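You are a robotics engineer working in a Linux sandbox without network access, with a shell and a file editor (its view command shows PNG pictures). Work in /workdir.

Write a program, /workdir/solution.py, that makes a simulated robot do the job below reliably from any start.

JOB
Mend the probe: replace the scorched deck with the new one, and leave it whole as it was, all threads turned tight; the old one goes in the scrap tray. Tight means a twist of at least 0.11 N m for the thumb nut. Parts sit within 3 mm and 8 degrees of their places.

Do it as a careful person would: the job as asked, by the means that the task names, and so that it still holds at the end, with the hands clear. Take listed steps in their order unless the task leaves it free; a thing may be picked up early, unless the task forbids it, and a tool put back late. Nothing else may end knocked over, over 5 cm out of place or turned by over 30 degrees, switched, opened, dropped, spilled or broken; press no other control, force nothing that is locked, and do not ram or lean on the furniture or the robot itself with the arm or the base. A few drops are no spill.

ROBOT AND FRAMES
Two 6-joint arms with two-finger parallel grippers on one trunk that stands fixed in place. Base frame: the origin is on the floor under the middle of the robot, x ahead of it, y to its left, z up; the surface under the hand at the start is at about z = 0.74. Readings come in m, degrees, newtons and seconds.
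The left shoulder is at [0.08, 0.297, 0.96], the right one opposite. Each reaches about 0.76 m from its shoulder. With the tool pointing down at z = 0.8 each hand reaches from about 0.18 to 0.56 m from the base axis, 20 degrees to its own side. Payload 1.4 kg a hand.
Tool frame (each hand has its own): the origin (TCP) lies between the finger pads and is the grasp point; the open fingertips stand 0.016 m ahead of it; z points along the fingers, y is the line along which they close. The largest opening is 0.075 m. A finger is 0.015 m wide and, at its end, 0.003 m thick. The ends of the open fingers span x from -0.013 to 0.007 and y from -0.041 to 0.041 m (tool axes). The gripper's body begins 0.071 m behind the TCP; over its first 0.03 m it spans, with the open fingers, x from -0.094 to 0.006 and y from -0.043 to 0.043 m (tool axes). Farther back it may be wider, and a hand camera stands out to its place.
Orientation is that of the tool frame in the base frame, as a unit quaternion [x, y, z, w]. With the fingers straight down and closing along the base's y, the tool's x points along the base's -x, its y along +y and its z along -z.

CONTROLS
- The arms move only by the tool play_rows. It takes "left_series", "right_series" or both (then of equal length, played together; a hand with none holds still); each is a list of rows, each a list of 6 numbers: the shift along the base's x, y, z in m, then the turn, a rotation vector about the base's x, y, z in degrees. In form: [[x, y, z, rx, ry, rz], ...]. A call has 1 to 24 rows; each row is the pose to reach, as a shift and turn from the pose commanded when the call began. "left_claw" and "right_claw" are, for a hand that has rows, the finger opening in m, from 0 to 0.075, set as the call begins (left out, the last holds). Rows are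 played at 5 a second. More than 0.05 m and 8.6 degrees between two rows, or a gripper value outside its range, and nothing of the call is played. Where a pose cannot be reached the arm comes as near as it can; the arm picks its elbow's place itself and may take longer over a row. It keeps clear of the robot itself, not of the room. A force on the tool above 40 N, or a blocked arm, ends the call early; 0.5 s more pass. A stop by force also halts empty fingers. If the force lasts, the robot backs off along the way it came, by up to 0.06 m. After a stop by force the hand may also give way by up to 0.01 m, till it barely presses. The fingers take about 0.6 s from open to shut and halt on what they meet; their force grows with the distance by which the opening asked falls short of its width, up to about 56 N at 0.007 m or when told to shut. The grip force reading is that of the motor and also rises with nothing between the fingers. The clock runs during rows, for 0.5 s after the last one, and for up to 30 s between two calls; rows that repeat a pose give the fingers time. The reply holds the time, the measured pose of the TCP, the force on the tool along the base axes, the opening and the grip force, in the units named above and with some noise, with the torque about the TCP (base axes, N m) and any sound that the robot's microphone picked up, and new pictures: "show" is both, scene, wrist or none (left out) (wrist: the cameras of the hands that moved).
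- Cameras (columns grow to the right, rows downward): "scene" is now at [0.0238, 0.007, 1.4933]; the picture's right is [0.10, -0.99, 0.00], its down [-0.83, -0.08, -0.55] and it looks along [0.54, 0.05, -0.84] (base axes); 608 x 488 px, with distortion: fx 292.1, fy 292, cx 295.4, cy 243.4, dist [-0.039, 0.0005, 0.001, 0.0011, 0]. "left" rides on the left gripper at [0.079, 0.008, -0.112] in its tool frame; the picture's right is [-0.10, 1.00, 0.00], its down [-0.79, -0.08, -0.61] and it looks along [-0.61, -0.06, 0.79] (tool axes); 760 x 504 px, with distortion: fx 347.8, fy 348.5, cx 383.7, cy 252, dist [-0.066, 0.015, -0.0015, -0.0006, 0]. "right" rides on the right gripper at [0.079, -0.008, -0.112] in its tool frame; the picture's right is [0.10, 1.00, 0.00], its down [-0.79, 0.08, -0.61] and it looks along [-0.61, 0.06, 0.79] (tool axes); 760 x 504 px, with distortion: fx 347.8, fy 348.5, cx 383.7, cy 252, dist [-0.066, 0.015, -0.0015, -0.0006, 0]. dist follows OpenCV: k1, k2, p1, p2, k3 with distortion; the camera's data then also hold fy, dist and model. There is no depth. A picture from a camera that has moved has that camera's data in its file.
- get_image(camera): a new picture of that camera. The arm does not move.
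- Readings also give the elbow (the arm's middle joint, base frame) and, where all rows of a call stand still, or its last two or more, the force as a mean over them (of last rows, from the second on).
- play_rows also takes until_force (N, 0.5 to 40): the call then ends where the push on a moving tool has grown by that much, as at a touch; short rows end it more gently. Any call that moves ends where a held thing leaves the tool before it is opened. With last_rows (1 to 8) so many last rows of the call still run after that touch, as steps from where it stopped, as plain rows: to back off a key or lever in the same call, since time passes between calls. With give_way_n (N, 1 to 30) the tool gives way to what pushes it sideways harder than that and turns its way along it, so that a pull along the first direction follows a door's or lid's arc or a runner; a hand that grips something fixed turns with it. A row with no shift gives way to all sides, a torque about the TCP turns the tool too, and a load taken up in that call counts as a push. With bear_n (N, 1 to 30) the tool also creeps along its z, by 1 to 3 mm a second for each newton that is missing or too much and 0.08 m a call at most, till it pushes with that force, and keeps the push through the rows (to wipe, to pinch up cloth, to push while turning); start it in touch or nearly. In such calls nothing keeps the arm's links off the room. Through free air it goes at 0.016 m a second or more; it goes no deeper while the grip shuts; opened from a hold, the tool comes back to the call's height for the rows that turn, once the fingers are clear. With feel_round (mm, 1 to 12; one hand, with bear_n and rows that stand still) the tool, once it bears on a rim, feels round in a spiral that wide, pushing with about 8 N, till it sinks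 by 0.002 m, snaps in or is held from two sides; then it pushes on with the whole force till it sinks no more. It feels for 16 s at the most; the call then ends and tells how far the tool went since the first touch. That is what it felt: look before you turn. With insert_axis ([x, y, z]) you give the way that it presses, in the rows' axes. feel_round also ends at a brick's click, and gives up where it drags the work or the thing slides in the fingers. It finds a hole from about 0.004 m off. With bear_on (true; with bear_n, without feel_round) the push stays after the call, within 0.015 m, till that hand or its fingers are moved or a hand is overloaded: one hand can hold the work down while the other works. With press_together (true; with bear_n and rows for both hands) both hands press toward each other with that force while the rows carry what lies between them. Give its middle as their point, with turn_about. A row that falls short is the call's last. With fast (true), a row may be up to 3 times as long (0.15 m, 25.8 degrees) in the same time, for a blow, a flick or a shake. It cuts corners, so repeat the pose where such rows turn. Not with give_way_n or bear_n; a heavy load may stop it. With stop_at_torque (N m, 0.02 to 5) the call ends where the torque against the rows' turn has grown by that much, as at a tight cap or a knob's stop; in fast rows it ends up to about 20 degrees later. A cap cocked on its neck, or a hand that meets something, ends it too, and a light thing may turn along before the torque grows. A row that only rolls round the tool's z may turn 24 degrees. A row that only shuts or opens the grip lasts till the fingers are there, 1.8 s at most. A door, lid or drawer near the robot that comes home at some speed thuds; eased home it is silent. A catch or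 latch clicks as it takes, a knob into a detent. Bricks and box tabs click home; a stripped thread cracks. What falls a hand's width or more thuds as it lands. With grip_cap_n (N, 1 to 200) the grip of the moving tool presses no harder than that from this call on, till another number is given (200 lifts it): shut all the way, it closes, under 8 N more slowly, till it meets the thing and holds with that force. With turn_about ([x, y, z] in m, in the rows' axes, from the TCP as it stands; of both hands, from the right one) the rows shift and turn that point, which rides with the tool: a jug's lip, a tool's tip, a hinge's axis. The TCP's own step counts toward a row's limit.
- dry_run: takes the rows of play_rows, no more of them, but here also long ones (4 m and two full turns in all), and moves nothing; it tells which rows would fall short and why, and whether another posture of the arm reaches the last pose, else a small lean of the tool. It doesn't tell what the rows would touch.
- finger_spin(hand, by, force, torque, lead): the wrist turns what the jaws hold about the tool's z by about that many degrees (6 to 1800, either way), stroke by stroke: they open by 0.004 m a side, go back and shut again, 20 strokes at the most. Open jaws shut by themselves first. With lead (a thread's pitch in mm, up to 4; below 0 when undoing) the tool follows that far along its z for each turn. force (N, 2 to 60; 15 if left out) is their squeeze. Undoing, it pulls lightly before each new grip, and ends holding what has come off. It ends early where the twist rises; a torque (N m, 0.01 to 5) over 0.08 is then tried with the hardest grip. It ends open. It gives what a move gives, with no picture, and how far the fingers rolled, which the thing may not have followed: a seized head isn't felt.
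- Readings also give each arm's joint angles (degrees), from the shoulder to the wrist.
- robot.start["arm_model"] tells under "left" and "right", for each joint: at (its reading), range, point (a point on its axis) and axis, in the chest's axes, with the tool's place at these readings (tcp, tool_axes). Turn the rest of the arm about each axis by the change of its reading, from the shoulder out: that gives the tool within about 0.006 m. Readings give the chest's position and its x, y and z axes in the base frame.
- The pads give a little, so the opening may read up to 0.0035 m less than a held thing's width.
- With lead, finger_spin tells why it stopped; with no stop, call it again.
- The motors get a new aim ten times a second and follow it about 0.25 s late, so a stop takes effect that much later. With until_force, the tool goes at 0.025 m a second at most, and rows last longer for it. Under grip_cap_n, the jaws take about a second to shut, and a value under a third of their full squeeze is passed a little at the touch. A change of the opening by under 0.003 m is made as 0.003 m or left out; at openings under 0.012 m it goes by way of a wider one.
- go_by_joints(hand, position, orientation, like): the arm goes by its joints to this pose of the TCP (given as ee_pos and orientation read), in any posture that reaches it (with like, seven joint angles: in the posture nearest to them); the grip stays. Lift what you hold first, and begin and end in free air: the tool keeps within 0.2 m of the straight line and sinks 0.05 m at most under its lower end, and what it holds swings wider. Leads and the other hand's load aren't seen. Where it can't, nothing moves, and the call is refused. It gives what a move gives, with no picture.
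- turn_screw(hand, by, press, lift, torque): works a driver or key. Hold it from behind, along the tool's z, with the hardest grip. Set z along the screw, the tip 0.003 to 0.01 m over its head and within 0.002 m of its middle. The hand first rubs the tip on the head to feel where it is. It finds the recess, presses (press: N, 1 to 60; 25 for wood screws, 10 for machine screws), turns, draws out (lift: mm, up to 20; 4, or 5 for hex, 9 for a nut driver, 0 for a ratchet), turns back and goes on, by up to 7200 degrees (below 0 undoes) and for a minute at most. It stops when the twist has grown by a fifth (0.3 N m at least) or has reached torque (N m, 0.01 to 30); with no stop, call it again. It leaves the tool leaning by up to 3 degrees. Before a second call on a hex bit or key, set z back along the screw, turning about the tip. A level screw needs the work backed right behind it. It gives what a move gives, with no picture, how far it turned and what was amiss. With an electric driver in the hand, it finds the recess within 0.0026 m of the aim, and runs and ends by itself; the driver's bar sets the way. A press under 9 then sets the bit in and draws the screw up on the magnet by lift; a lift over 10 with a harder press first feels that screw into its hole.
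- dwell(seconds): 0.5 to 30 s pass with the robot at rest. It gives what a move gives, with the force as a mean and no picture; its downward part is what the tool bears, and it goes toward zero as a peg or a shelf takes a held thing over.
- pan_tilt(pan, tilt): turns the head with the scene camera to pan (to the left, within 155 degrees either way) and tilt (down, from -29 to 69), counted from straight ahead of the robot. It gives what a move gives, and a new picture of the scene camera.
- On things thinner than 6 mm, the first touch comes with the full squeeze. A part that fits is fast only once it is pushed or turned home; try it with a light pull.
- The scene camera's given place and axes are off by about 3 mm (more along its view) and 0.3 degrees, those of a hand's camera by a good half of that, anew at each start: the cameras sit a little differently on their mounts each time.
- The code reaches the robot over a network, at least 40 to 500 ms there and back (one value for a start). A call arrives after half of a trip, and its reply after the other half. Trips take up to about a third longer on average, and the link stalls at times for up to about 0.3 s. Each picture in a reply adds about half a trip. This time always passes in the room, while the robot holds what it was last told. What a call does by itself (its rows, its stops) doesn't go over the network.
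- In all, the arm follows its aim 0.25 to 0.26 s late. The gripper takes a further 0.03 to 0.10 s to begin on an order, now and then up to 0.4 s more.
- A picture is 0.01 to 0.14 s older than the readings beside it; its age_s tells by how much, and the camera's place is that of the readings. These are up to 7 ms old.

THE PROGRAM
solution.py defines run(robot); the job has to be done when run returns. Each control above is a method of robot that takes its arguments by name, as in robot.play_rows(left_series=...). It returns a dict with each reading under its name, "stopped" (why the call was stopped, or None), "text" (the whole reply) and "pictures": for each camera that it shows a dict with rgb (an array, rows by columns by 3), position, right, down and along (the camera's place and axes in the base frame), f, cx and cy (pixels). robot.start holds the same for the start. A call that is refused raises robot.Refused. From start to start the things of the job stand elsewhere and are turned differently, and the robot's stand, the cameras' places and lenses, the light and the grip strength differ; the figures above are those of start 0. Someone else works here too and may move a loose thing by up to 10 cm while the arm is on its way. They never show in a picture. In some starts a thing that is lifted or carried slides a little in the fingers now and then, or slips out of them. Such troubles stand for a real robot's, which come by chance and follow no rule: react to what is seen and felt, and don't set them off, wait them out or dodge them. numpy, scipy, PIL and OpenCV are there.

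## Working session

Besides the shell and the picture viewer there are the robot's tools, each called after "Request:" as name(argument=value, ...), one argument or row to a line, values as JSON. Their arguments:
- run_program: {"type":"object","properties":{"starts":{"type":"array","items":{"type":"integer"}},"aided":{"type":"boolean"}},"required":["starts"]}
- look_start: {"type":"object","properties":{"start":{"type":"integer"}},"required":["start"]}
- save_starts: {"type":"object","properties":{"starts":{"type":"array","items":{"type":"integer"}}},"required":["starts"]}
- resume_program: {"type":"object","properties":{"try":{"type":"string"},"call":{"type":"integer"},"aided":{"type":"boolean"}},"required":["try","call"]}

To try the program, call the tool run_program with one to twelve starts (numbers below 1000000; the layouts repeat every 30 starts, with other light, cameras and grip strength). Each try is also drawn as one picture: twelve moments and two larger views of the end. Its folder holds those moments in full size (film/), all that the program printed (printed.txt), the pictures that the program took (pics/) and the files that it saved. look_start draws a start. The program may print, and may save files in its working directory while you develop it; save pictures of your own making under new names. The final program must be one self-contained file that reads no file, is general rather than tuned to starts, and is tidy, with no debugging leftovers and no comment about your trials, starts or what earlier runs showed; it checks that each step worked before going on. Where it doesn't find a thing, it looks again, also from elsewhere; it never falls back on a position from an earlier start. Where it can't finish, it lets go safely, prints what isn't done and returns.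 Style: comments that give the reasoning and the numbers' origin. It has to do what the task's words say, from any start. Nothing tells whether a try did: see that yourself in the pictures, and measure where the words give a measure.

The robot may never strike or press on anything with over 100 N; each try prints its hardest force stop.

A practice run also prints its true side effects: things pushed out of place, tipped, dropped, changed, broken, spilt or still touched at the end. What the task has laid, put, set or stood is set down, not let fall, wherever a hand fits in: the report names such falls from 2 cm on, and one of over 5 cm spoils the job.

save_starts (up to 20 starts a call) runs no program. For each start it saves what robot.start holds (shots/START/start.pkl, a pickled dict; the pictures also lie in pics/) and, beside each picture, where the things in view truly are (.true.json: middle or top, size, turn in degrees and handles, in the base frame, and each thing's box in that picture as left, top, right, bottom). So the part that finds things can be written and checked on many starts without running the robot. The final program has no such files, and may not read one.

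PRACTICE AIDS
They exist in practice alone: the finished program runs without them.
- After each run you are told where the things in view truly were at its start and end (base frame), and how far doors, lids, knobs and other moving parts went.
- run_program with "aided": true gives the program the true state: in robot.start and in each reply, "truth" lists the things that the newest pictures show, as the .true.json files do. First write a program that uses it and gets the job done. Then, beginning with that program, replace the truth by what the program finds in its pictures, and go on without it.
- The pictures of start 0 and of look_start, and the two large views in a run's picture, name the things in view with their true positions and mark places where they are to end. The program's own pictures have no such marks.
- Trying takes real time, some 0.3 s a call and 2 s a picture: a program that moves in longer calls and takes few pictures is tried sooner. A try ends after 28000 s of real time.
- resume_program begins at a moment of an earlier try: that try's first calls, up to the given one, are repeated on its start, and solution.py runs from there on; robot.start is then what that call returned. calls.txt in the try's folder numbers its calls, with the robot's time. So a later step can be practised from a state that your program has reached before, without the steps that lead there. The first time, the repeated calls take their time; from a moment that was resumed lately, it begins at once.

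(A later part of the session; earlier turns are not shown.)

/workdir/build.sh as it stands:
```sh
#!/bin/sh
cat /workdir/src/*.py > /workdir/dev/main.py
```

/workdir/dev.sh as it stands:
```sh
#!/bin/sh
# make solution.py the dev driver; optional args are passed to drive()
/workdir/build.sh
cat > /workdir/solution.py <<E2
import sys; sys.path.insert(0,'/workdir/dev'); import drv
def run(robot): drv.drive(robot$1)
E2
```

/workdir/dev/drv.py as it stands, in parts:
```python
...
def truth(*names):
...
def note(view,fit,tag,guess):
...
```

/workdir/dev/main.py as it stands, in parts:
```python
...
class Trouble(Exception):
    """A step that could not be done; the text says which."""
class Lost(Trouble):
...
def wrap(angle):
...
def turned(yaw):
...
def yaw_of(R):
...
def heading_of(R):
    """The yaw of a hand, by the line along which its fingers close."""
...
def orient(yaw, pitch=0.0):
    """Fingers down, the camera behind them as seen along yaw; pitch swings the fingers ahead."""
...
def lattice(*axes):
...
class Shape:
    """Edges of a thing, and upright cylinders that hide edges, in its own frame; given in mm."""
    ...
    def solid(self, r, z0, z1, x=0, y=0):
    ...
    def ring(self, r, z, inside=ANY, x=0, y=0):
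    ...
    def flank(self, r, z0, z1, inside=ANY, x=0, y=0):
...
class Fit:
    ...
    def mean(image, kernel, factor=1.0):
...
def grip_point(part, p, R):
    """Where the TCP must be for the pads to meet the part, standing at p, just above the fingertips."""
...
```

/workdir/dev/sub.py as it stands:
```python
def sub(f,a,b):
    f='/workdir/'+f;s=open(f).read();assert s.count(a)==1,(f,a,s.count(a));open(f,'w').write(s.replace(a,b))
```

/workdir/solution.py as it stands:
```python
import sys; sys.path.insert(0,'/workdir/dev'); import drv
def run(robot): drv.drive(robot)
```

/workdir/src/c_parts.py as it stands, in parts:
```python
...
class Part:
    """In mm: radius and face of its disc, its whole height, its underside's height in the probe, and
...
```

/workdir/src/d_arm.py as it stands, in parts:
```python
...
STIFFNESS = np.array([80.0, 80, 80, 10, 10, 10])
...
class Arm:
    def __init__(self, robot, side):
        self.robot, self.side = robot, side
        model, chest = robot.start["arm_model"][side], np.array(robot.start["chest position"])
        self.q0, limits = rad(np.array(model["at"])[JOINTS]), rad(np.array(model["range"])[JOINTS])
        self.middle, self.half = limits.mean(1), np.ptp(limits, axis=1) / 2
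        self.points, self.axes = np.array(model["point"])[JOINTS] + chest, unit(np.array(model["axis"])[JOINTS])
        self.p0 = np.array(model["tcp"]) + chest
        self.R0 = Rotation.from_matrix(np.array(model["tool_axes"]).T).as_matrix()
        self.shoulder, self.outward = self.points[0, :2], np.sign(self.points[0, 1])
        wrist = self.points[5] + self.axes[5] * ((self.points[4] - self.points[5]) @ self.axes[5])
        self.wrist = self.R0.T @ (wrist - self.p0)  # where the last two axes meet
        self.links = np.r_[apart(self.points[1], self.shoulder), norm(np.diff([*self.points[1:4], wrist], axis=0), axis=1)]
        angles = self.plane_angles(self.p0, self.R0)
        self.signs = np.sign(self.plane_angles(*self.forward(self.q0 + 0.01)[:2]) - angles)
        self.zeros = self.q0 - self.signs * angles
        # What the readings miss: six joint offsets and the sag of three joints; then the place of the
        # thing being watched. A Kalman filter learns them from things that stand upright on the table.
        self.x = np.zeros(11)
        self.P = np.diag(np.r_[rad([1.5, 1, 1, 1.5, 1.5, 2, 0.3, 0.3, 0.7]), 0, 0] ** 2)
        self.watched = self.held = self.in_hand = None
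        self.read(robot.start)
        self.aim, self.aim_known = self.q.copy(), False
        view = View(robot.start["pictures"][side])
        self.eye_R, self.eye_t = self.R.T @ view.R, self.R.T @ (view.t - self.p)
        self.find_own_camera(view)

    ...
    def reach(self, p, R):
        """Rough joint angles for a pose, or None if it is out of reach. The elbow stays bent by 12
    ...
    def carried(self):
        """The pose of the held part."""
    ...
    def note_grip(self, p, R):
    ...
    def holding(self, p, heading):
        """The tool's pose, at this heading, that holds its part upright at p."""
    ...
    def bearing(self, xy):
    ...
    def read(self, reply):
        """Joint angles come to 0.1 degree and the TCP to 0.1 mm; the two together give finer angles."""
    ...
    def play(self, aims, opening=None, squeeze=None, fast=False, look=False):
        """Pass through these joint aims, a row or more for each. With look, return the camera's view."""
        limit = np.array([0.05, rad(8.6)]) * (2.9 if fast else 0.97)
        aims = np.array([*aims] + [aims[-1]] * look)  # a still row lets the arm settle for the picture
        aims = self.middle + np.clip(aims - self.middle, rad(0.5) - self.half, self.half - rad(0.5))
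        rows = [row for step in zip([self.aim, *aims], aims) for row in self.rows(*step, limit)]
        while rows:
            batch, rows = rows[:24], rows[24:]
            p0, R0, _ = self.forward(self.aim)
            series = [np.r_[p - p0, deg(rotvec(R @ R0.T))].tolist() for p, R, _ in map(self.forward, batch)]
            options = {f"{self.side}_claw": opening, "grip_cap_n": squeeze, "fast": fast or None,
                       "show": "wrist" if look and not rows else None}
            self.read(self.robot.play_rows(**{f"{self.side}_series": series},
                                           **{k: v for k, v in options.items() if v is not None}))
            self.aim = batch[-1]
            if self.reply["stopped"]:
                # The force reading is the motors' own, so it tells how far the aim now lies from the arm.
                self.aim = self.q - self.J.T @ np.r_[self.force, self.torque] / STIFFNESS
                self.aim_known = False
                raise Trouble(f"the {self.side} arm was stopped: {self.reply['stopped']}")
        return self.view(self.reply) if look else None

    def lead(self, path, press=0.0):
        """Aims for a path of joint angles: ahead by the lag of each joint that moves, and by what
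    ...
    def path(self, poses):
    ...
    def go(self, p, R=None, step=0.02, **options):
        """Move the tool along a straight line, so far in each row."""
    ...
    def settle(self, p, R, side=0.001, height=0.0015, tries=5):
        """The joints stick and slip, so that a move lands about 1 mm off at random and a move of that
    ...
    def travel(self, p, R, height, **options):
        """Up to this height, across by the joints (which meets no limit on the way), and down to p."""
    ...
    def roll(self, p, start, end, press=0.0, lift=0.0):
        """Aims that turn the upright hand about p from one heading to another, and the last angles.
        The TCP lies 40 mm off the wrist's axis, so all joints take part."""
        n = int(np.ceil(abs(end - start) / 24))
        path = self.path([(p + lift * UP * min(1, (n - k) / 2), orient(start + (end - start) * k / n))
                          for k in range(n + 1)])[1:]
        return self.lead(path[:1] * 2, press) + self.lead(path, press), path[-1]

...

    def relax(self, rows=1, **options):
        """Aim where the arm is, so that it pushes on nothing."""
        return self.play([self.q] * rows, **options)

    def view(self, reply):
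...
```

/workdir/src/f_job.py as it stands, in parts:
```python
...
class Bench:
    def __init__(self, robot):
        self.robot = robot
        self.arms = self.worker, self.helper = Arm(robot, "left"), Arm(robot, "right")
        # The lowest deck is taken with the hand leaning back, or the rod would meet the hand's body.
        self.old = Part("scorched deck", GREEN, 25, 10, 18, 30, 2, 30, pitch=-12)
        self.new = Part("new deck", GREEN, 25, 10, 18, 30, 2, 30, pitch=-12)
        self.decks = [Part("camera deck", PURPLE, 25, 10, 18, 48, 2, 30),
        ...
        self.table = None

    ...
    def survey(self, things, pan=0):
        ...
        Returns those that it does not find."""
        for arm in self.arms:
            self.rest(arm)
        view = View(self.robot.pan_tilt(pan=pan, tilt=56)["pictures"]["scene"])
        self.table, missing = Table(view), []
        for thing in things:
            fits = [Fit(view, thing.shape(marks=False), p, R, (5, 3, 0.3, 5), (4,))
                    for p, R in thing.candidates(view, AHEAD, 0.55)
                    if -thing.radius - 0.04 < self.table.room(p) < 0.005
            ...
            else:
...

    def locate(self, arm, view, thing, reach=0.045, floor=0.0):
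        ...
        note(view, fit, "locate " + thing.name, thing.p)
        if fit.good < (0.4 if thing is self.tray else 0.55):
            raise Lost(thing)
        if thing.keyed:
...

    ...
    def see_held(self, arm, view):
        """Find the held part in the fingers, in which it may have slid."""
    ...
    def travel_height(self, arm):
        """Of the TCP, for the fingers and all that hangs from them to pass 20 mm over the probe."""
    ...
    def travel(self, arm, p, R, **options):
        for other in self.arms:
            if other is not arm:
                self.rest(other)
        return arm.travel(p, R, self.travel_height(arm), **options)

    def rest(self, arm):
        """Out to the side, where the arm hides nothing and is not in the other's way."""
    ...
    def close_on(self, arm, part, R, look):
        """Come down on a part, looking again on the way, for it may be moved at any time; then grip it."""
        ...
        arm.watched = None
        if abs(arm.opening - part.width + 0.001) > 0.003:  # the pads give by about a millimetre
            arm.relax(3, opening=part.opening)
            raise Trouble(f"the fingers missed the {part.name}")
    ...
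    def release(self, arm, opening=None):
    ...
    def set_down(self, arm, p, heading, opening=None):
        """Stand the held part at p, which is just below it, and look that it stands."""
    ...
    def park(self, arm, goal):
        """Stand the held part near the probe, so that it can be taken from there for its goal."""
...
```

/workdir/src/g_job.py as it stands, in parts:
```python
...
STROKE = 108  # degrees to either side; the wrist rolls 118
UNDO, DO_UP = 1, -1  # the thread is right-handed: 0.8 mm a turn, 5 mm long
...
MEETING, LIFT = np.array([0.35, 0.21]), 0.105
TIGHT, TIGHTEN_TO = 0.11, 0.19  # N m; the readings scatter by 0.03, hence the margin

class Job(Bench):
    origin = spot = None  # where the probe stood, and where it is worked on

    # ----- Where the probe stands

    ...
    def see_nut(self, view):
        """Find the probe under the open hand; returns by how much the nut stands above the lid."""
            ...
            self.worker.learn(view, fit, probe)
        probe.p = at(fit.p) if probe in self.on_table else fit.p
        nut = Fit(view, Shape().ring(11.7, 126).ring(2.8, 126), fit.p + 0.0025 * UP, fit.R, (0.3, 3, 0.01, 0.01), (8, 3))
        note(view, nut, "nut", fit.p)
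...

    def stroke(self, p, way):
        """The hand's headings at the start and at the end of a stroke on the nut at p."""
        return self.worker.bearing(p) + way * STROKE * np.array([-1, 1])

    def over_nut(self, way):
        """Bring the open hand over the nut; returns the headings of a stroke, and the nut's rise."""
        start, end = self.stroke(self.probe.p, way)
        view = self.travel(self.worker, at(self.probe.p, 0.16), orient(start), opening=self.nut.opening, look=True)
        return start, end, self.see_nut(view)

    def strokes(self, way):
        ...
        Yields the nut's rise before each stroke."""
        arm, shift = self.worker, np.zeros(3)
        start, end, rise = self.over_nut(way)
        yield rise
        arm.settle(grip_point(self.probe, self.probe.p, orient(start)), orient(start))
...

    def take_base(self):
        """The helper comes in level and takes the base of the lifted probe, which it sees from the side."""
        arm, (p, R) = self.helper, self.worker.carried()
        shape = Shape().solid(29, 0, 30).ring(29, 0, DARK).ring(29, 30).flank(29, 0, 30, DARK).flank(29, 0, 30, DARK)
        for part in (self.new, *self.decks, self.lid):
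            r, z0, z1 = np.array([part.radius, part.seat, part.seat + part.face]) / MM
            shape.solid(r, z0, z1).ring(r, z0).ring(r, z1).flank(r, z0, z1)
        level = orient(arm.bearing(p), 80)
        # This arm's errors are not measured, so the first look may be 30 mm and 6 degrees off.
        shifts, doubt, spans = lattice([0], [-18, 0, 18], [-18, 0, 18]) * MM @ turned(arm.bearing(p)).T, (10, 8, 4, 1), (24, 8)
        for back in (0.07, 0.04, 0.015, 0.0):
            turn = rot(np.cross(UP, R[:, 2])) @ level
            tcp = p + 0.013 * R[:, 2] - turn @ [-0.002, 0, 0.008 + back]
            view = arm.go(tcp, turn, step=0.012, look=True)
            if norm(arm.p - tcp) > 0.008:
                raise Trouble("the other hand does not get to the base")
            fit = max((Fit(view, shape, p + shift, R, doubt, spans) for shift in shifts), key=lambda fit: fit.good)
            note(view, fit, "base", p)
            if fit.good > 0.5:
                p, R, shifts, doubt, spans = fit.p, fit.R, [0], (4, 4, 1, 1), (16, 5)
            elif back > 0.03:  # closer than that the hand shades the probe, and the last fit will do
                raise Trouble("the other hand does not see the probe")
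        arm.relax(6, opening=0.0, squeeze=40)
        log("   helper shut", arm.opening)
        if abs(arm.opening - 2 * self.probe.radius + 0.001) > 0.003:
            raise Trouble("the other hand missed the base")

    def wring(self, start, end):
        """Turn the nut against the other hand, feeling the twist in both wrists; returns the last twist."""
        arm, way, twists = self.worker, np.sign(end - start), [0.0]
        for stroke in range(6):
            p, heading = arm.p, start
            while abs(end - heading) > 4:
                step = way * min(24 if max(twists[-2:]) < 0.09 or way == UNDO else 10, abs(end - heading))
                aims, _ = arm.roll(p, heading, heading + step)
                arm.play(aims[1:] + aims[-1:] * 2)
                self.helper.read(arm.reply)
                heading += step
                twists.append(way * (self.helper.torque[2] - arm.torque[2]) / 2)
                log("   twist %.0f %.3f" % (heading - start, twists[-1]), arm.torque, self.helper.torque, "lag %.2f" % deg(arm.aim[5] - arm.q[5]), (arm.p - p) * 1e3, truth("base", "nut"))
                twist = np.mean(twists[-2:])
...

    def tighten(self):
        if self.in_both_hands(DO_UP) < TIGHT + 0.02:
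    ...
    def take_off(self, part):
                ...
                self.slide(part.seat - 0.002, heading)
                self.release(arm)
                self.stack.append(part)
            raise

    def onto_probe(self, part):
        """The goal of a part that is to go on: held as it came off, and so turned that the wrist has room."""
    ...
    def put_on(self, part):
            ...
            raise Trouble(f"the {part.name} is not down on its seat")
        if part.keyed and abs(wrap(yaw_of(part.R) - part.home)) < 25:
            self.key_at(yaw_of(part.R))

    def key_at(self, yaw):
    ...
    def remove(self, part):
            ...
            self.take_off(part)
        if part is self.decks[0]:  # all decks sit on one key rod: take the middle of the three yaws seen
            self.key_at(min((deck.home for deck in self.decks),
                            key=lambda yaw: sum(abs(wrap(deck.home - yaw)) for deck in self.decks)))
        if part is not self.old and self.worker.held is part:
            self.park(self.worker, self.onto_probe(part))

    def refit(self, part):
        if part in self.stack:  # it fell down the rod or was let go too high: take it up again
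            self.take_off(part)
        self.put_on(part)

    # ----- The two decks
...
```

```bash
cd /workdir && awk '/STEP 20/{f=1} f' runs/026_start3/log.txt | head -34 | cut -c1-175; grep -n "nut" runs/026_start3/log.txt | grep -E "locate|PARK" | head -8 | cut -c1-170; cat dev/t13.py; python3 dev/t13.py 026_start3:269 026_start3:270 026_start3:279 026_start3:280 026_start0:87 026_start0:89
```

```text
[353 660] STEP 20 put on the nut wall 741
[353 660] PICK nut left 20 0 [290.29 127.27 739.18] cost 0.2
[355 663]     #269 locate nut [288.5 127.5 739.2] d [-1.8  0.2  0. ] tilt 0.1 yaw -20 good 0.51 share 1.00 | true err [11. -8. -1.] yaw 75 tilt 0
[355 663] TROUBLE the nut is not where it was
[358 668]     #270 locate nut [286.9 128.3 739.5] d [-3.4  1.   0.4] tilt 0.1 yaw -0 good 0.70 share 1.00 | true err [ 9. -7. -0.] yaw 95 tilt 0
[358 668] PICK nut left 20 0 [286.85 128.26 739.54] cost 0.2
[359 671]     #271 locate nut [288.  128.4 740.9] d [1.1 0.2 1.4] tilt 0.2 yaw -0 good 0.53 share 1.00 | true err [10. -7.  1.] yaw 95 tilt 0
[359 671] TROUBLE the nut is not where it was
[362 676]     #272 locate nut [287.  128.6 739.7] d [0.1 0.3 0.2] tilt 0.1 yaw -20 good 0.80 share 1.00 | true err [ 9. -6. -0.] yaw 75 tilt 0
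[362 676] PICK nut left 20 0 [286.98 128.55 739.71] cost 0.2
[363 678]     #273 locate nut [288.6 128.1 739.9] d [ 1.6 -0.5  0.2] tilt 0.0 yaw -0 good 0.53 share 1.00 | true err [11. -7. -0.] yaw 95 tilt 0
[363 678] TROUBLE the nut is not where it was
[366 683]     #274 locate nut [286.4 128.7 739.6] d [-0.5  0.2 -0.1] tilt 0.1 yaw -0 good 0.70 share 1.00 | true err [ 8. -6. -0.] yaw 95 tilt 0
[366 683] PICK nut left 20 0 [286.44 128.73 739.64] cost 0.2
[367 686]     #275 locate nut [288.  128.1 740.3] d [ 1.6 -0.6  0.6] tilt 0.1 yaw 0 good 0.53 share 1.00 | true err [10. -7.  0.] yaw 95 tilt 0
[367 686] TROUBLE the nut is not where it was
[370 691]     #276 locate nut [286.2 128.7 739.4] d [-0.2 -0.  -0.3] tilt 0.1 yaw -20 good 0.70 share 1.00 | true err [ 8. -6. -1.] yaw 75 tilt 0
[370 691] PICK nut left 20 0 [286.19 128.69 739.35] cost 0.2
[371 694]     #277 locate nut [288.7 128.3 739.8] d [ 2.5 -0.4  0.5] tilt 0.1 yaw -0 good 0.54 share 1.00 | true err [11. -7. -0.] yaw 95 tilt 0
[371 694] TROUBLE the nut is not where it was
[374 698]     #278 locate nut [286.9 128.5 739.8] d [ 0.7 -0.2  0.4] tilt 0.1 yaw -0 good 0.75 share 1.00 | true err [ 9. -7. -0.] yaw 95 tilt 0
[374 698] PICK nut left 20 0 [286.88 128.49 739.77] cost 0.2
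[375 701]     #279 locate nut [287.5 128.2 741.1] d [ 0.7 -0.3  1.3] tilt 0.0 yaw -0 good 0.61 share 1.00 | true err [10. -7.  1.] yaw 95 tilt 0
[376 703]     #280 locate nut [288.5 128.4 740.4] d [ 1.   0.2 -0.6] tilt 0.1 yaw 0 good 0.76 share 1.00 | true err [11. -7.  0.] yaw 95 tilt 0
[378 706]     #281 locate nut [288.  128.3 740.9] d [-0.4 -0.1  0.6] tilt 0.2 yaw -20 good 0.77 share 1.00 | true err [10. -7.  1.] yaw 75 tilt 0
[379 708]    shut nut [0.71 0.06 0.56] 0.0226
[379 708]     #282 held nut [287.6 128.  740.6] d [ 0.3 -0.3 -0.1] tilt 0.3 yaw -20 good 0.87 share 0.65 | true err [10. -6.  1.] yaw 75 tilt 0
[379 708] ON nut
[381 711]     #283 held nut [342.7 215.9 884.1] d [ 0.2 -0.1 -0.4] tilt 0.1 yaw -19 good 0.88 share 0.65 | true err [10. -4.  0.] yaw 76 tilt 0
[381 711]     #284 probe [342.1 216.  739.7] d [ 0.4  0.8 -0.3] tilt 0.2 yaw -0 good 0.80 share 0.86 | true err [10. -5. -0.] yaw 131 tilt 0
[383 714]     #285 held nut [342.4 215.9 866.6] d [ 0.3 -0.1 -0.3] tilt 0.2 yaw -20 good 0.87 share 0.66 | true err [10. -5.  1.] yaw 75 tilt 0
[383 714]     #286 probe [342.3 215.7 739.8] d [ 0.1 -0.3 -0.2] tilt 0.3 yaw -0 good 0.85 share 0.84 | true err [10. -5. -0.] yaw 131 tilt 0
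[383 714]    off [0.14 0.25 2.61]
[384 715]    slide 117 [ 0.33  0.08 -0.35] [0.6 0.6 5.6]
86:[68 177]     #50 locate nut [341.8 217.8 860.1] d [-1.8  3.4  3.1] tilt 0.1 yaw -0 good 0.78 share 1.00 | true err [10. -3.  3.] yaw 76 tilt 0
87:[69 179]     #51 locate nut [343.  217.7 859.7] d [ 1.1 -0.1 -0.3] tilt 0.1 yaw 0 good 0.81 share 1.00 | true err [11. -3.  3.] yaw 76 tilt 0
88:[71 181]     #52 locate nut [343.7 217.5 858.1] d [ 0.7 -0.2 -1.6] tilt 0.3 yaw 0 good 0.83 share 1.00 | true err [12. -3.  1.] yaw 76 tilt 0
97:[74 186] PARK nut left 0 [290. 125. 740.] cost 0.5
100:[79 193]     #59 locate nut [290.3 127.3 739.2] d [ 0.5  1.  -0.3] tilt 0.0 yaw -0 good 0.63 share 1.00 | true err [12. -8. -1.] yaw 95 tilt 0
449:[355 663]     #269 locate nut [288.5 127.5 739.2] d [-1.8  0.2  0. ] tilt 0.1 yaw -20 good 0.51 share 1.00 | true err [11. -8. -1.] yaw 75 tilt 0
451:[358 668]     #270 locate nut [286.9 128.3 739.5] d [-3.4  1.   0.4] tilt 0.1 yaw -0 good 0.70 share 1.00 | true err [ 9. -7. -0.] yaw 95 tilt 0
453:[359 671]     #271 locate nut [288.  128.4 740.9] d [1.1 0.2 1.4] tilt 0.2 yaw -0 good 0.53 share 1.00 | true err [10. -7.  1.] yaw 95 tilt 0
import sys;sys.path.insert(0,'/workdir/dev')
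from drv import *
ims=[]
for a in sys.argv[1:]:
    run,n=a.split(':');v,tag,guess,pose=load_view('/workdir/runs/%s/v/%03d.pkl'%(run,int(n)))
    im=v.img.copy();im[v.blocked>0]*=[1,.7,.7];c=v.px(guess).round().astype(int)
    im=cv2.warpAffine(im,np.array([[3.,0,210-3*c[0]],[0,3.,210-3*c[1]]]),(420,420),flags=cv2.INTER_CUBIC).clip(0,255).astype(np.uint8)
    cv2.putText(im,a+' '+tag,(3,20),0,.5,(255,255,0),1);ims.append(im)
while len(ims)%3: ims.append(0*ims[0])
cv2.imwrite('/workdir/pics/m.png',np.vstack([np.hstack(ims[i:i+3]) for i in range(0,len(ims),3)])[...,::-1])
```

View /workdir/pics/m.png

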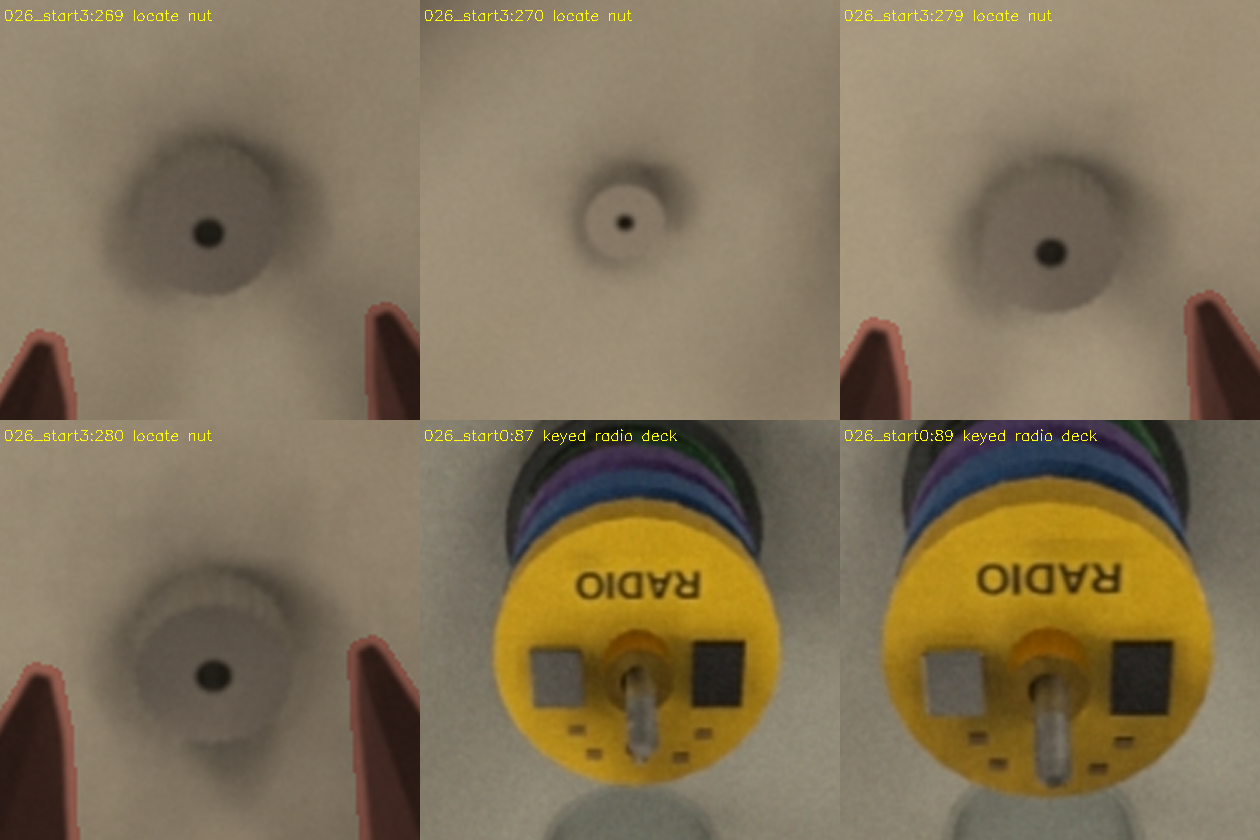

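```bash
cd /workdir && PYTHONPATH=dev python3 - <<'EOF'
from sub import sub
f,g,c,d='src/f_job.py','src/g_job.py','src/c_parts.py','src/d_arm.py'
sub(f,'''        # The lowest deck is taken with the hand leaning back, or the rod would meet the hand's body.
        self.old = Part("scorched deck", GREEN, 25, 10, 18, 30, 2, 30, pitch=-12)''','''        self.worker.other, self.helper.other = self.helper, self.worker
        # The lowest deck is taken with the hand leaning back, or the rod would meet the hand's body,
        # and high enough for the fingertips to pass over the wider base.
        self.old = Part("scorched deck", GREEN, 25, 10, 18, 30, 3.5, 30, pitch=-12)''')
sub(f,'''        if fit.good < (0.4 if thing is self.tray else 0.55):
            raise Lost(thing)''','''        if fit.good < (0.4 if thing in (self.tray, self.nut) else 0.55):  # these two have faint edges
            raise Lost(thing)''')
sub(d,'''        self.watched = self.held = self.in_hand = None
''','''        self.other = self.watched = self.held = self.in_hand = None
''')
sub(d,'''                # The force reading is the motors' own, so it tells how far the aim now lies from the arm.
                self.aim = self.q - self.J.T @ np.r_[self.force, self.torque] / STIFFNESS
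                self.aim_known = False
''','''                # A stop resets both arms' aims. The forces read are the motors' own, so they tell where to.
                for arm in (self, self.other):
                    arm.read(self.reply)
                    arm.aim, arm.aim_known = arm.q - arm.J.T @ np.r_[arm.force, arm.torque] / STIFFNESS, False
''')
sub(d,'''    def relax(self, rows=1, **options):
        """Aim where the arm is, so that it pushes on nothing."""
        return self.play([self.q] * rows, **options)
''','''    def relax(self, rows=1, load=0.0, **options):
        """Aim where the arm is, so that it pushes on nothing, or just bears a load of so many newtons."""
        return self.play(self.lead([self.q] * 2, -load) * rows, **options)

    def grips(self, width):
        return abs(self.opening - width + 0.001) < 0.003  # the pads give by about a millimetre
''')
sub(f,'''        if abs(arm.opening - part.width + 0.001) > 0.003:  # the pads give by about a millimetre
''','''        if not arm.grips(part.width):
''')
s=open(g).read()
a=s.index('    def take_base(self):');b=s.index('    def tighten(self):')
s=s[:a]+'''    def take_base(self):
        """The helper comes in level and takes the base of the lifted probe, which it sees from the side."""
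        arm, (p, R) = self.helper, self.worker.carried()
        shape = Shape().solid(29, 0, 30).ring(29, 0, DARK).ring(29, 30).flank(29, 0, 30, DARK).flank(29, 0, 30, DARK)
        for part in (self.new, *self.decks, self.lid):
            r, z0, z1 = np.array([part.radius, part.seat, part.seat + part.face]) / MM
            shape.solid(r, z0, z1).ring(r, z0).ring(r, z1).flank(r, z0, z1)
        level = orient(arm.bearing(p), 80)
        arm.travel(p + 0.013 * UP - 0.12 * level[:, 2], level, self.travel_height(arm), opening=0.075)
        self.hands_together = True
        # This arm's errors are not measured, so the first look may be 30 mm and 6 degrees off.
        shifts, doubt, spans = lattice([0], [-18, 0, 18], [-18, 0, 18]) * MM @ turned(arm.bearing(p)).T, (10, 8, 4, 1), (24, 8)
        for back in (0.07, 0.04, 0.015, 0.0):
            turn = rot(np.cross(UP, R[:, 2])) @ level
            tcp = p + 0.013 * R[:, 2] - turn @ [-0.002, 0, 0.008 + back]
            view = arm.go(tcp, turn, step=0.012, look=True)
            if norm(arm.p - tcp) > 0.008:
                raise Trouble("the other hand does not get to the base")
            fit = max((Fit(view, shape, p + shift, R, doubt, spans) for shift in shifts), key=lambda fit: fit.good)
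            note(view, fit, "base", p)
            if fit.good > 0.5:
                p, R, shifts, doubt, spans = fit.p, fit.R, [0], (4, 4, 1, 1), (16, 5)
            elif back > 0.03:  # closer than that the hand shades the probe, and the last fit will do
                raise Trouble("the other hand does not see the probe")
        arm.relax(6, opening=0.0, squeeze=40)
        log("   helper shut", arm.opening)
        if not arm.grips(2 * self.probe.radius):
            raise Trouble("the other hand missed the base")

    def regrip(self, heading):
        """With the base in the other hand: let go of the nut, turn back to this heading, and take it anew."""
        arm, probe = self.worker, self.probe
        p, probe.p = arm.p, arm.carried()[0]
        for lift in (0.003, 0.02, 0.02):
            arm.relax(3, opening=self.nut.opening)
            view = arm.play(arm.roll(p + lift * UP, heading_of(arm.R), heading)[0], fast=True, look=True)
            with suppress(Trouble):
                self.see_nut(view)
            arm.settle(grip_point(probe, probe.p, orient(heading)), orient(heading), 0.002, 0.002)
            arm.relax(5, opening=0.0)
            arm.note_grip(probe.p, probe.R)
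            if arm.grips(self.nut.width):
                return
        raise Trouble("the fingers missed the nut")

    def wring(self, start, end):
        """Turn the nut against the other hand, feeling the twist in both wrists; returns the last twist."""
        arm, way, twists = self.worker, np.sign(end - start), [0.0]
        self.helper.relax(load=WEIGHT)
        for stroke in range(9 if way == DO_UP else 1):  # nine strokes are 3 mm of thread
            if stroke:
                self.regrip(start)
            p, heading = arm.p, start
            while abs(end - heading) > 4:
                step = way * min(24 if max(twists[-2:]) < 0.09 or way == UNDO else 10, abs(end - heading))
                aims, _ = arm.roll(p, heading, heading + step)
                arm.play(aims[1:] + aims[-1:] * 2)
                self.helper.read(arm.reply)
                heading += step
                twists.append(way * (self.helper.torque[2] - arm.torque[2]) / 2)
                log("   twist %.0f %.3f" % (heading - start, twists[-1]), arm.torque, self.helper.torque, "lag %.2f" % deg(arm.aim[5] - arm.q[5]), (arm.p - p) * 1e3, truth("base", "nut"))
                if abs(wrap(heading_of(arm.R) - heading)) > 12:  # 0.4 N m would hold it back by 3 degrees
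                    raise Trouble("the wrist does not follow")
                # A long turn at one twist is the fingers slipping on the nut: they give no more.
                if way == DO_UP and (np.mean(twists[-2:]) > TIGHTEN_TO or sum(np.array(twists) > TIGHT + 0.03) > 12):
                    return np.mean(twists[-2:])
        return np.mean(twists[-2:])

    def part_hands(self):
        """The helper lets go of the base and backs off, but not before the other hand has the nut."""
        worker, helper = self.worker, self.helper
        if helper.grips(2 * self.probe.radius) and not worker.grips(self.nut.width):
            self.regrip(worker.bearing(worker.p))
        worker.relax(load=WEIGHT)
        helper.relax(4, opening=0.075)
        back = helper.p - 0.1 * helper.R[:, 2]
        if helper.reach(back, helper.R) is not None:  # else it has not come near yet
            helper.go(back)
        self.hands_together = False

    def in_both_hands(self, way):
        """The table's friction holds the base against no more than about 0.1 N m, and a hand that lies level
        can't get down to it there. So one hand lifts the probe by the nut, and the other holds the base."""
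        arm, meeting = self.worker, at(MEETING * [1, self.worker.outward], LIFT)
        # The stroke is short on the inner side, where the hand's body would pass close over the other hand.
        swings = sorted(arm.outward * np.array([STROKE, -48]))[::way]
        self.over_nut(swings[0])
        self.spot = at(self.probe.p)
        self.close_on(arm, self.probe, orient(arm.bearing(self.spot) + swings[0]), self.see_nut)
        self.see_held(arm, arm.go(arm.p + LIFT * UP, step=0.012, look=True))
        start, end = arm.bearing(meeting) + swings
        self.see_held(arm, arm.go(*arm.holding(meeting, start), look=True))
        self.take_base()
        twist = self.wring(start, end)
        self.part_hands()
        self.lower_probe(arm, self.spot)
        return twist

    def lower_probe(self, arm, p):
        """Bring the held probe over p at the height that it has, and stand it there."""
        self.rest(arm.other)
        heading = heading_of(arm.R) + arm.bearing(p) - arm.bearing(arm.p)
        arm.go(*arm.holding(np.r_[p[:2], arm.carried()[0][2]], heading))
        self.see_held(arm, arm.go(*arm.holding(p + 0.012 * UP, heading), step=0.015, look=True))
        self.set_down(arm, p, heading)

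'''+s[b:]
open(g,'w').write(s)
sub(g,'''    def stroke(self, p, way):
        """The hand's headings at the start and at the end of a stroke on the nut at p."""
        return self.worker.bearing(p) + way * STROKE * np.array([-1, 1])

    def over_nut(self, way):
        """Bring the open hand over the nut; returns the headings of a stroke, and the nut's rise."""
        start, end = self.stroke(self.probe.p, way)
        view = self.travel(self.worker, at(self.probe.p, 0.16), orient(start), opening=self.nut.opening, look=True)
        return start, end, self.see_nut(view)
''','''    def over_nut(self, swing):
        """Bring the open hand over the nut, swung so far from straight out; returns the nut's rise."""
        R = orient(self.worker.bearing(self.probe.p) + swing)
        return self.see_nut(self.travel(self.worker, at(self.probe.p, 0.16), R, opening=self.nut.opening, look=True))
''')
sub(g,'''        arm, shift = self.worker, np.zeros(3)
        start, end, rise = self.over_nut(way)
''','''        arm, shift, rise = self.worker, np.zeros(3), self.over_nut(-way * STROKE)
        start, end = arm.bearing(self.probe.p) + way * STROKE * np.array([-1, 1])
''')
sub(g,'''    origin = spot = None  # where the probe stood, and where it is worked on
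''','''    origin = spot = None  # where the probe stood, and where it is worked on
    hands_together = False
''')
sub(g,'''TIGHT, TIGHTEN_TO =''','''WEIGHT = 4  # N, of the whole probe, by the arms' readings
TIGHT, TIGHTEN_TO =''')
sub(g,'''        for arm in self.arms:
            arm.read(reply)
            part, arm.watched = arm.held, None
''','''        for arm in self.arms:
            arm.read(reply)
        if self.hands_together:
            self.part_hands()
        for arm in self.arms:
            part, arm.watched = arm.held, None
''')
sub(f,'''        for other in self.arms:
            if other is not arm:
                self.rest(other)
        return''','''        self.rest(arm.other)
        return''')
# key yaw from the table
sub(g,'''        if part is self.decks[0]:  # all decks sit on one key rod: take the middle of the three yaws seen
            self.key_at(min((deck.home for deck in self.decks),
                            key=lambda yaw: sum(abs(wrap(deck.home - yaw)) for deck in self.decks)))
        if part is not self.old and self.worker.held is part:
            self.park(self.worker, self.onto_probe(part))
''','''        if part is not self.old and self.worker.held is part:
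            self.park(self.worker, self.onto_probe(part))
            if part.keyed:  # on the probe the rod may have hidden its key hole; on the table it is in plain sight
                part.home = self.worker.bearing(self.probe.p) + yaw_of(part.R) - heading_of(self.worker.R)
        if part is self.decks[0]:  # all decks sit on one key rod: take the middle one of the three yaws
            self.key_at(min((deck.home for deck in self.decks),
                            key=lambda yaw: sum(abs(wrap(deck.home - yaw)) for deck in self.decks)))
''')
sub(g,'''        self.release(arm)
        self.stack.append(part)
        view = arm.go(np.r_[arm.p[:2], max(TABLE + 0.15''','''        self.release(arm)
        self.stack.append(part)
        if part.keyed:
            self.key_at(yaw_of(part.R))
        view = arm.go(np.r_[arm.p[:2], max(TABLE + 0.15''')
sub(g,'''        if part.keyed and abs(wrap(yaw_of(part.R) - part.home)) < 25:
            self.key_at(yaw_of(part.R))
''','')
sub(d,'''        n = int(np.ceil(abs(end - start) / 24))
''','''        n = max(int(np.ceil(abs(end - start) / 24)), 1)
''')
EOF
./dev.sh; python3 -c "
import sys; sys.path.insert(0,'dev'); import drv"; grep -n "heading_of(arm.R)" src/g_job.py
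```

```text
74:        self.see_held(arm, arm.go(*arm.holding(start + height, heading_of(arm.R)), step=0.01, look=True))
179:            view = arm.play(arm.roll(p + lift * UP, heading_of(arm.R), heading)[0], fast=True, look=True)
205:                if abs(wrap(heading_of(arm.R) - heading)) > 12:  # 0.4 N m would hold it back by 3 degrees
245:        heading = heading_of(arm.R) + arm.bearing(p) - arm.bearing(arm.p)
```

```bash
cd /workdir && PYTHONPATH=dev python3 - <<'EOF'
from sub import sub
g='src/g_job.py'
sub(g,'''        probe.p = at(fit.p) if probe in self.on_table else fit.p
''','''        # In the other hand it may lean, and then it is the place straight under the nut that counts.
        probe.p = at(fit.p) if probe in self.on_table else fit.p + ROD_TOP * (fit.R[:, 2] - UP)
''')
sub(g,'''            arm.note_grip(probe.p, probe.R)
            if arm.grips''','''            arm.note_grip(probe.p, np.eye(3))
            if arm.grips''')
EOF
./dev.sh
```

```text
(no output)
```

Request:
run_program(
  starts=[16,1,4,6],
  aided=true,
)

```text
start 16: the program ran to its end; ended at 763 s after 383 calls; force stops 0; side effects: none; picture: runs/027_start16/film.png
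truly, at the start (base frame, m): probe base middle [0.46, -0.071, 0.802], turned -155.0 degrees; new deck middle [0.28, -0.263, 0.749], turned -89.0 degrees; camera deck middle [0.46, -0.071, 0.797], turned -155.0 degrees; compass deck middle [0.46, -0.071, 0.815], turned -156.0 degrees; radio deck middle [0.46, -0.071, 0.833], turned -155.0 degrees; probe shell middle [0.46, -0.071, 0.806], turned -155.0 degrees; probe lid middle [0.46, -0.071, 0.847], turned -155.0 degrees; thumb nut middle [0.46, -0.071, 0.859], turned -155.0 degrees; scorched deck middle [0.46, -0.071, 0.779], turned -155.0 degrees; scrap tray top [0.457, -0.293, 0.744], turned -134.0 degrees; scrap tray middle [0.457, -0.293, 0.752], turned -134.0 degrees; leaflet middle [0.662, -0.433, 0.873], turned -138.0 degrees
truly, at the end (base frame, m): probe base middle [0.443, -0.068, 0.802], turned -36.0 degrees; new deck middle [0.443, -0.068, 0.779], turned -37.0 degrees; camera deck middle [0.443, -0.068, 0.797], turned -36.0 degrees; compass deck middle [0.443, -0.068, 0.815], turned -36.0 degrees; radio deck middle [0.443, -0.068, 0.833], turned -36.0 degrees; probe shell middle [0.443, -0.068, 0.806], turned -35.0 degrees; probe lid middle [0.443, -0.068, 0.847], turned -37.0 degrees; thumb nut middle [0.443, -0.068, 0.859], turned 97.0 degrees; scorched deck middle [0.445, -0.285, 0.753], turned 125.0 degrees; scrap tray top [0.457, -0.293, 0.744], turned -134.0 degrees; scrap tray middle [0.457, -0.293, 0.752], turned -134.0 degrees; leaflet middle [0.662, -0.433, 0.873], turned -138.0 degrees
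Done t 753.0 wall 1305

start 1: the program ran to its end; ended at 250 s after 118 calls; force stops 2, the hardest at 40 N; side effects: probe shell is still touched; picture: runs/027_start1/film.png
truly, at the start (base frame, m): probe base middle [0.52, 0.193, 0.802], turned -100.0 degrees; new deck middle [0.492, 0.113, 0.749], turned 103.0 degrees; camera deck middle [0.52, 0.193, 0.797], turned -100.0 degrees; compass deck middle [0.52, 0.193, 0.815], turned -100.0 degrees; radio deck middle [0.52, 0.193, 0.833], turned -100.0 degrees; probe shell middle [0.52, 0.193, 0.806], turned -100.0 degrees; probe lid middle [0.52, 0.193, 0.847], turned -100.0 degrees; thumb nut middle [0.52, 0.193, 0.859], turned -100.0 degrees; scorched deck middle [0.52, 0.193, 0.779], turned -100.0 degrees; scrap tray top [0.55, -0.04, 0.744], turned -90.0 degrees; main spar middle [0.54, 0.447, 0.759], turned 0.0 degrees; scrap tray middle [0.55, -0.04, 0.752], turned -90.0 degrees; rear spar middle [0.54, 0.483, 0.758], turned 0.0 degrees; spar rest middle [0.54, 0.465, 0.747], turned 0.0 degrees; servo rib middle [0.468, 0.544, 0.761], turned -90.0 degrees
truly, at the end (base frame, m): probe base middle [0.328, 0.358, 0.767], turned 149.0 degrees; new deck middle [0.352, 0.162, 0.749], turned 102.0 degrees; camera deck middle [0.332, 0.368, 0.766], turned 148.0 degrees; compass deck middle [0.338, 0.385, 0.766], turned 149.0 degrees; radio deck middle [0.345, 0.401, 0.765], turned -21.0 degrees; probe shell middle [0.22, 0.455, 0.975], turned -48.0 degrees; thumb nut middle [0.248, 0.177, 0.747], turned 92.0 degrees; scorched deck middle [0.32, 0.339, 0.767], turned 152.0 degrees; scrap tray top [0.55, -0.04, 0.744], turned -90.0 degrees; servo rib middle [0.468, 0.544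, 0.761], turned -90.0 degrees; wing rib middle [0.467, 0.597, 0.76], turned -90.0 degrees; rear spar middle [0.54, 0.483, 0.758], turned 0.0 degrees; wing rib middle [0.472, 0.634, 0.762], turned -90.0 degrees; rib holder middle [0.472, 0.605, 0.748], turned -90.0 degrees; main spar middle [0.54, 0.447, 0.759], turned 0.0 degrees; wing rib middle [0.464, 0.671, 0.759], turned -90.0 degrees
Trouble: the left arm was stopped: stopped in row 10 (left hand): the force on the tool passed its limit at 40 N (the readings are from after the stop); the commanded pose is now the measured one
Trouble: something lies where the lid was to go
Trouble: the left arm was stopped: stopped in row 5 (left hand): the force on the tool passed its limit at 40 N (the readings are from after the stop); the commanded pose is now the measured one
Trouble: something lies where the lid was to go
Trouble: something lies where the lid was to go
Trouble: something lies where the lid was to go
Not done 7 take off the lid something lies where the lid was to go

start 4: the program ran to its end; ended at 268 s after 108 calls; force stops 0; side effects: probe lid is still touched; picture: runs/027_start4/film.png
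truly, at the start (base frame, m): probe base middle [0.494, 0.092, 0.802], turned -41.0 degrees; new deck middle [0.502, 0.2, 0.749], turned -144.0 degrees; camera deck middle [0.494, 0.092, 0.797], turned -41.0 degrees; compass deck middle [0.494, 0.092, 0.815], turned -41.0 degrees; radio deck middle [0.494, 0.092, 0.833], turned -41.0 degrees; probe shell middle [0.494, 0.092, 0.806], turned -41.0 degrees; probe lid middle [0.494, 0.092, 0.847], turned -41.0 degrees; thumb nut middle [0.494, 0.092, 0.859], turned -41.0 degrees; scorched deck middle [0.494, 0.092, 0.779], turned -41.0 degrees; scrap tray top [0.46, -0.069, 0.744], turned -82.0 degrees; scrap tray middle [0.46, -0.069, 0.752], turned -82.0 degrees
truly, at the end (base frame, m): probe base middle [0.316, 0.181, 0.802], turned -37.0 degrees; new deck middle [0.502, 0.2, 0.749], turned -144.0 degrees; camera deck middle [0.315, 0.181, 0.797], turned -37.0 degrees; compass deck middle [0.315, 0.181, 0.815], turned -37.0 degrees; radio deck middle [0.315, 0.181, 0.833], turned -37.0 degrees; probe shell middle [0.315, 0.181, 0.806], turned -37.0 degrees; probe lid middle [0.26, 0.466, 0.969], turned 30.0 degrees; thumb nut middle [0.314, 0.074, 0.747], turned -94.0 degrees; scorched deck middle [0.316, 0.181, 0.779], turned -37.0 degrees; scrap tray top [0.46, -0.069, 0.744], turned -82.0 degrees; servo rib middle [0.568, 0.494, 0.761], turned -90.0 degrees; wing rib middle [0.567, 0.547, 0.76], turned -90.0 degrees; wing rib middle [0.571, 0.584, 0.762], turned -90.0 degrees; wing rib middle [0.563, 0.621, 0.759], turned -90.0 degrees; rib holder middle [0.572, 0.555, 0.748], turned -90.0 degrees; rear spar middle [0.64, 0.433, 0.758], turned 0.0 degrees
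Trouble: the left arm was stopped: stopped in row 9 (left hand): the held thing left the tool; the commanded pose is now the measured one
Trouble: something lies where the lid was to go
Trouble: something lies where the lid was to go
Trouble: something lies where the lid was to go
Trouble: something lies where the lid was to go
Trouble: something lies where the lid was to go
Trouble: something lies where the lid was to go
Not done 7 take off the lid something lies where the lid was to go

start 6: the program ran to its end; ended at 843 s after 460 calls; force stops 0; side effects: none; picture: runs/027_start6/film.png
truly, at the start (base frame, m): probe base middle [0.56, 0.239, 0.802], turned -124.0 degrees; new deck middle [0.502, 0.102, 0.749], turned 161.0 degrees; camera deck middle [0.56, 0.239, 0.797], turned -124.0 degrees; compass deck middle [0.56, 0.239, 0.815], turned -124.0 degrees; radio deck middle [0.56, 0.239, 0.833], turned -124.0 degrees; probe shell middle [0.56, 0.239, 0.806], turned -124.0 degrees; probe lid middle [0.56, 0.239, 0.847], turned -124.0 degrees; thumb nut middle [0.56, 0.239, 0.859], turned -124.0 degrees; scorched deck middle [0.56, 0.239, 0.779], turned -124.0 degrees; scrap tray top [0.467, -0.021, 0.744], turned -148.0 degrees; scrap tray middle [0.467, -0.021, 0.752], turned -148.0 degrees; main spar middle [0.59, 0.447, 0.759], turned 0.0 degrees; rear spar middle [0.59, 0.483, 0.758], turned 0.0 degrees; servo rib middle [0.518, 0.544, 0.761], turned -90.0 degrees; spar rest middle [0.59, 0.465, 0.747], turned 0.0 degrees; wing rib middle [0.517, 0.597, 0.76], turned -90.0 degrees
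truly, at the end (base frame, m): probe base middle [0.54, 0.231, 0.802], turned -95.0 degrees; new deck middle [0.541, 0.231, 0.779], turned -94.0 degrees; camera deck middle [0.541, 0.231, 0.797], turned -94.0 degrees; compass deck middle [0.541, 0.231, 0.815], turned -95.0 degrees; radio deck middle [0.541, 0.231, 0.833], turned -94.0 degrees; probe shell middle [0.54, 0.231, 0.806], turned -95.0 degrees; probe lid middle [0.54, 0.231, 0.847], turned -98.0 degrees; thumb nut middle [0.54, 0.231, 0.859], turned 46.0 degrees; scorched deck middle [0.468, -0.021, 0.753], turned -173.0 degrees; scrap tray top [0.467, -0.021, 0.744], turned -148.0 degrees; servo rib middle [0.518, 0.544, 0.761], turned -90.0 degrees; wing rib middle [0.517, 0.597, 0.76], turned -90.0 degrees; rear spar middle [0.59, 0.483, 0.758], turned 0.0 degrees; wing rib middle [0.522, 0.634, 0.762], turned -90.0 degrees; rib holder middle [0.522, 0.605, 0.748], turned -90.0 degrees; main spar middle [0.59, 0.447, 0.759], turned 0.0 degrees
Trouble: the probe comes up with the nut
Trouble: the left arm was stopped: stopped in row 16 (left hand): the held thing left the tool; the commanded pose is now the measured one
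Done t 837.3 wall 1517
```

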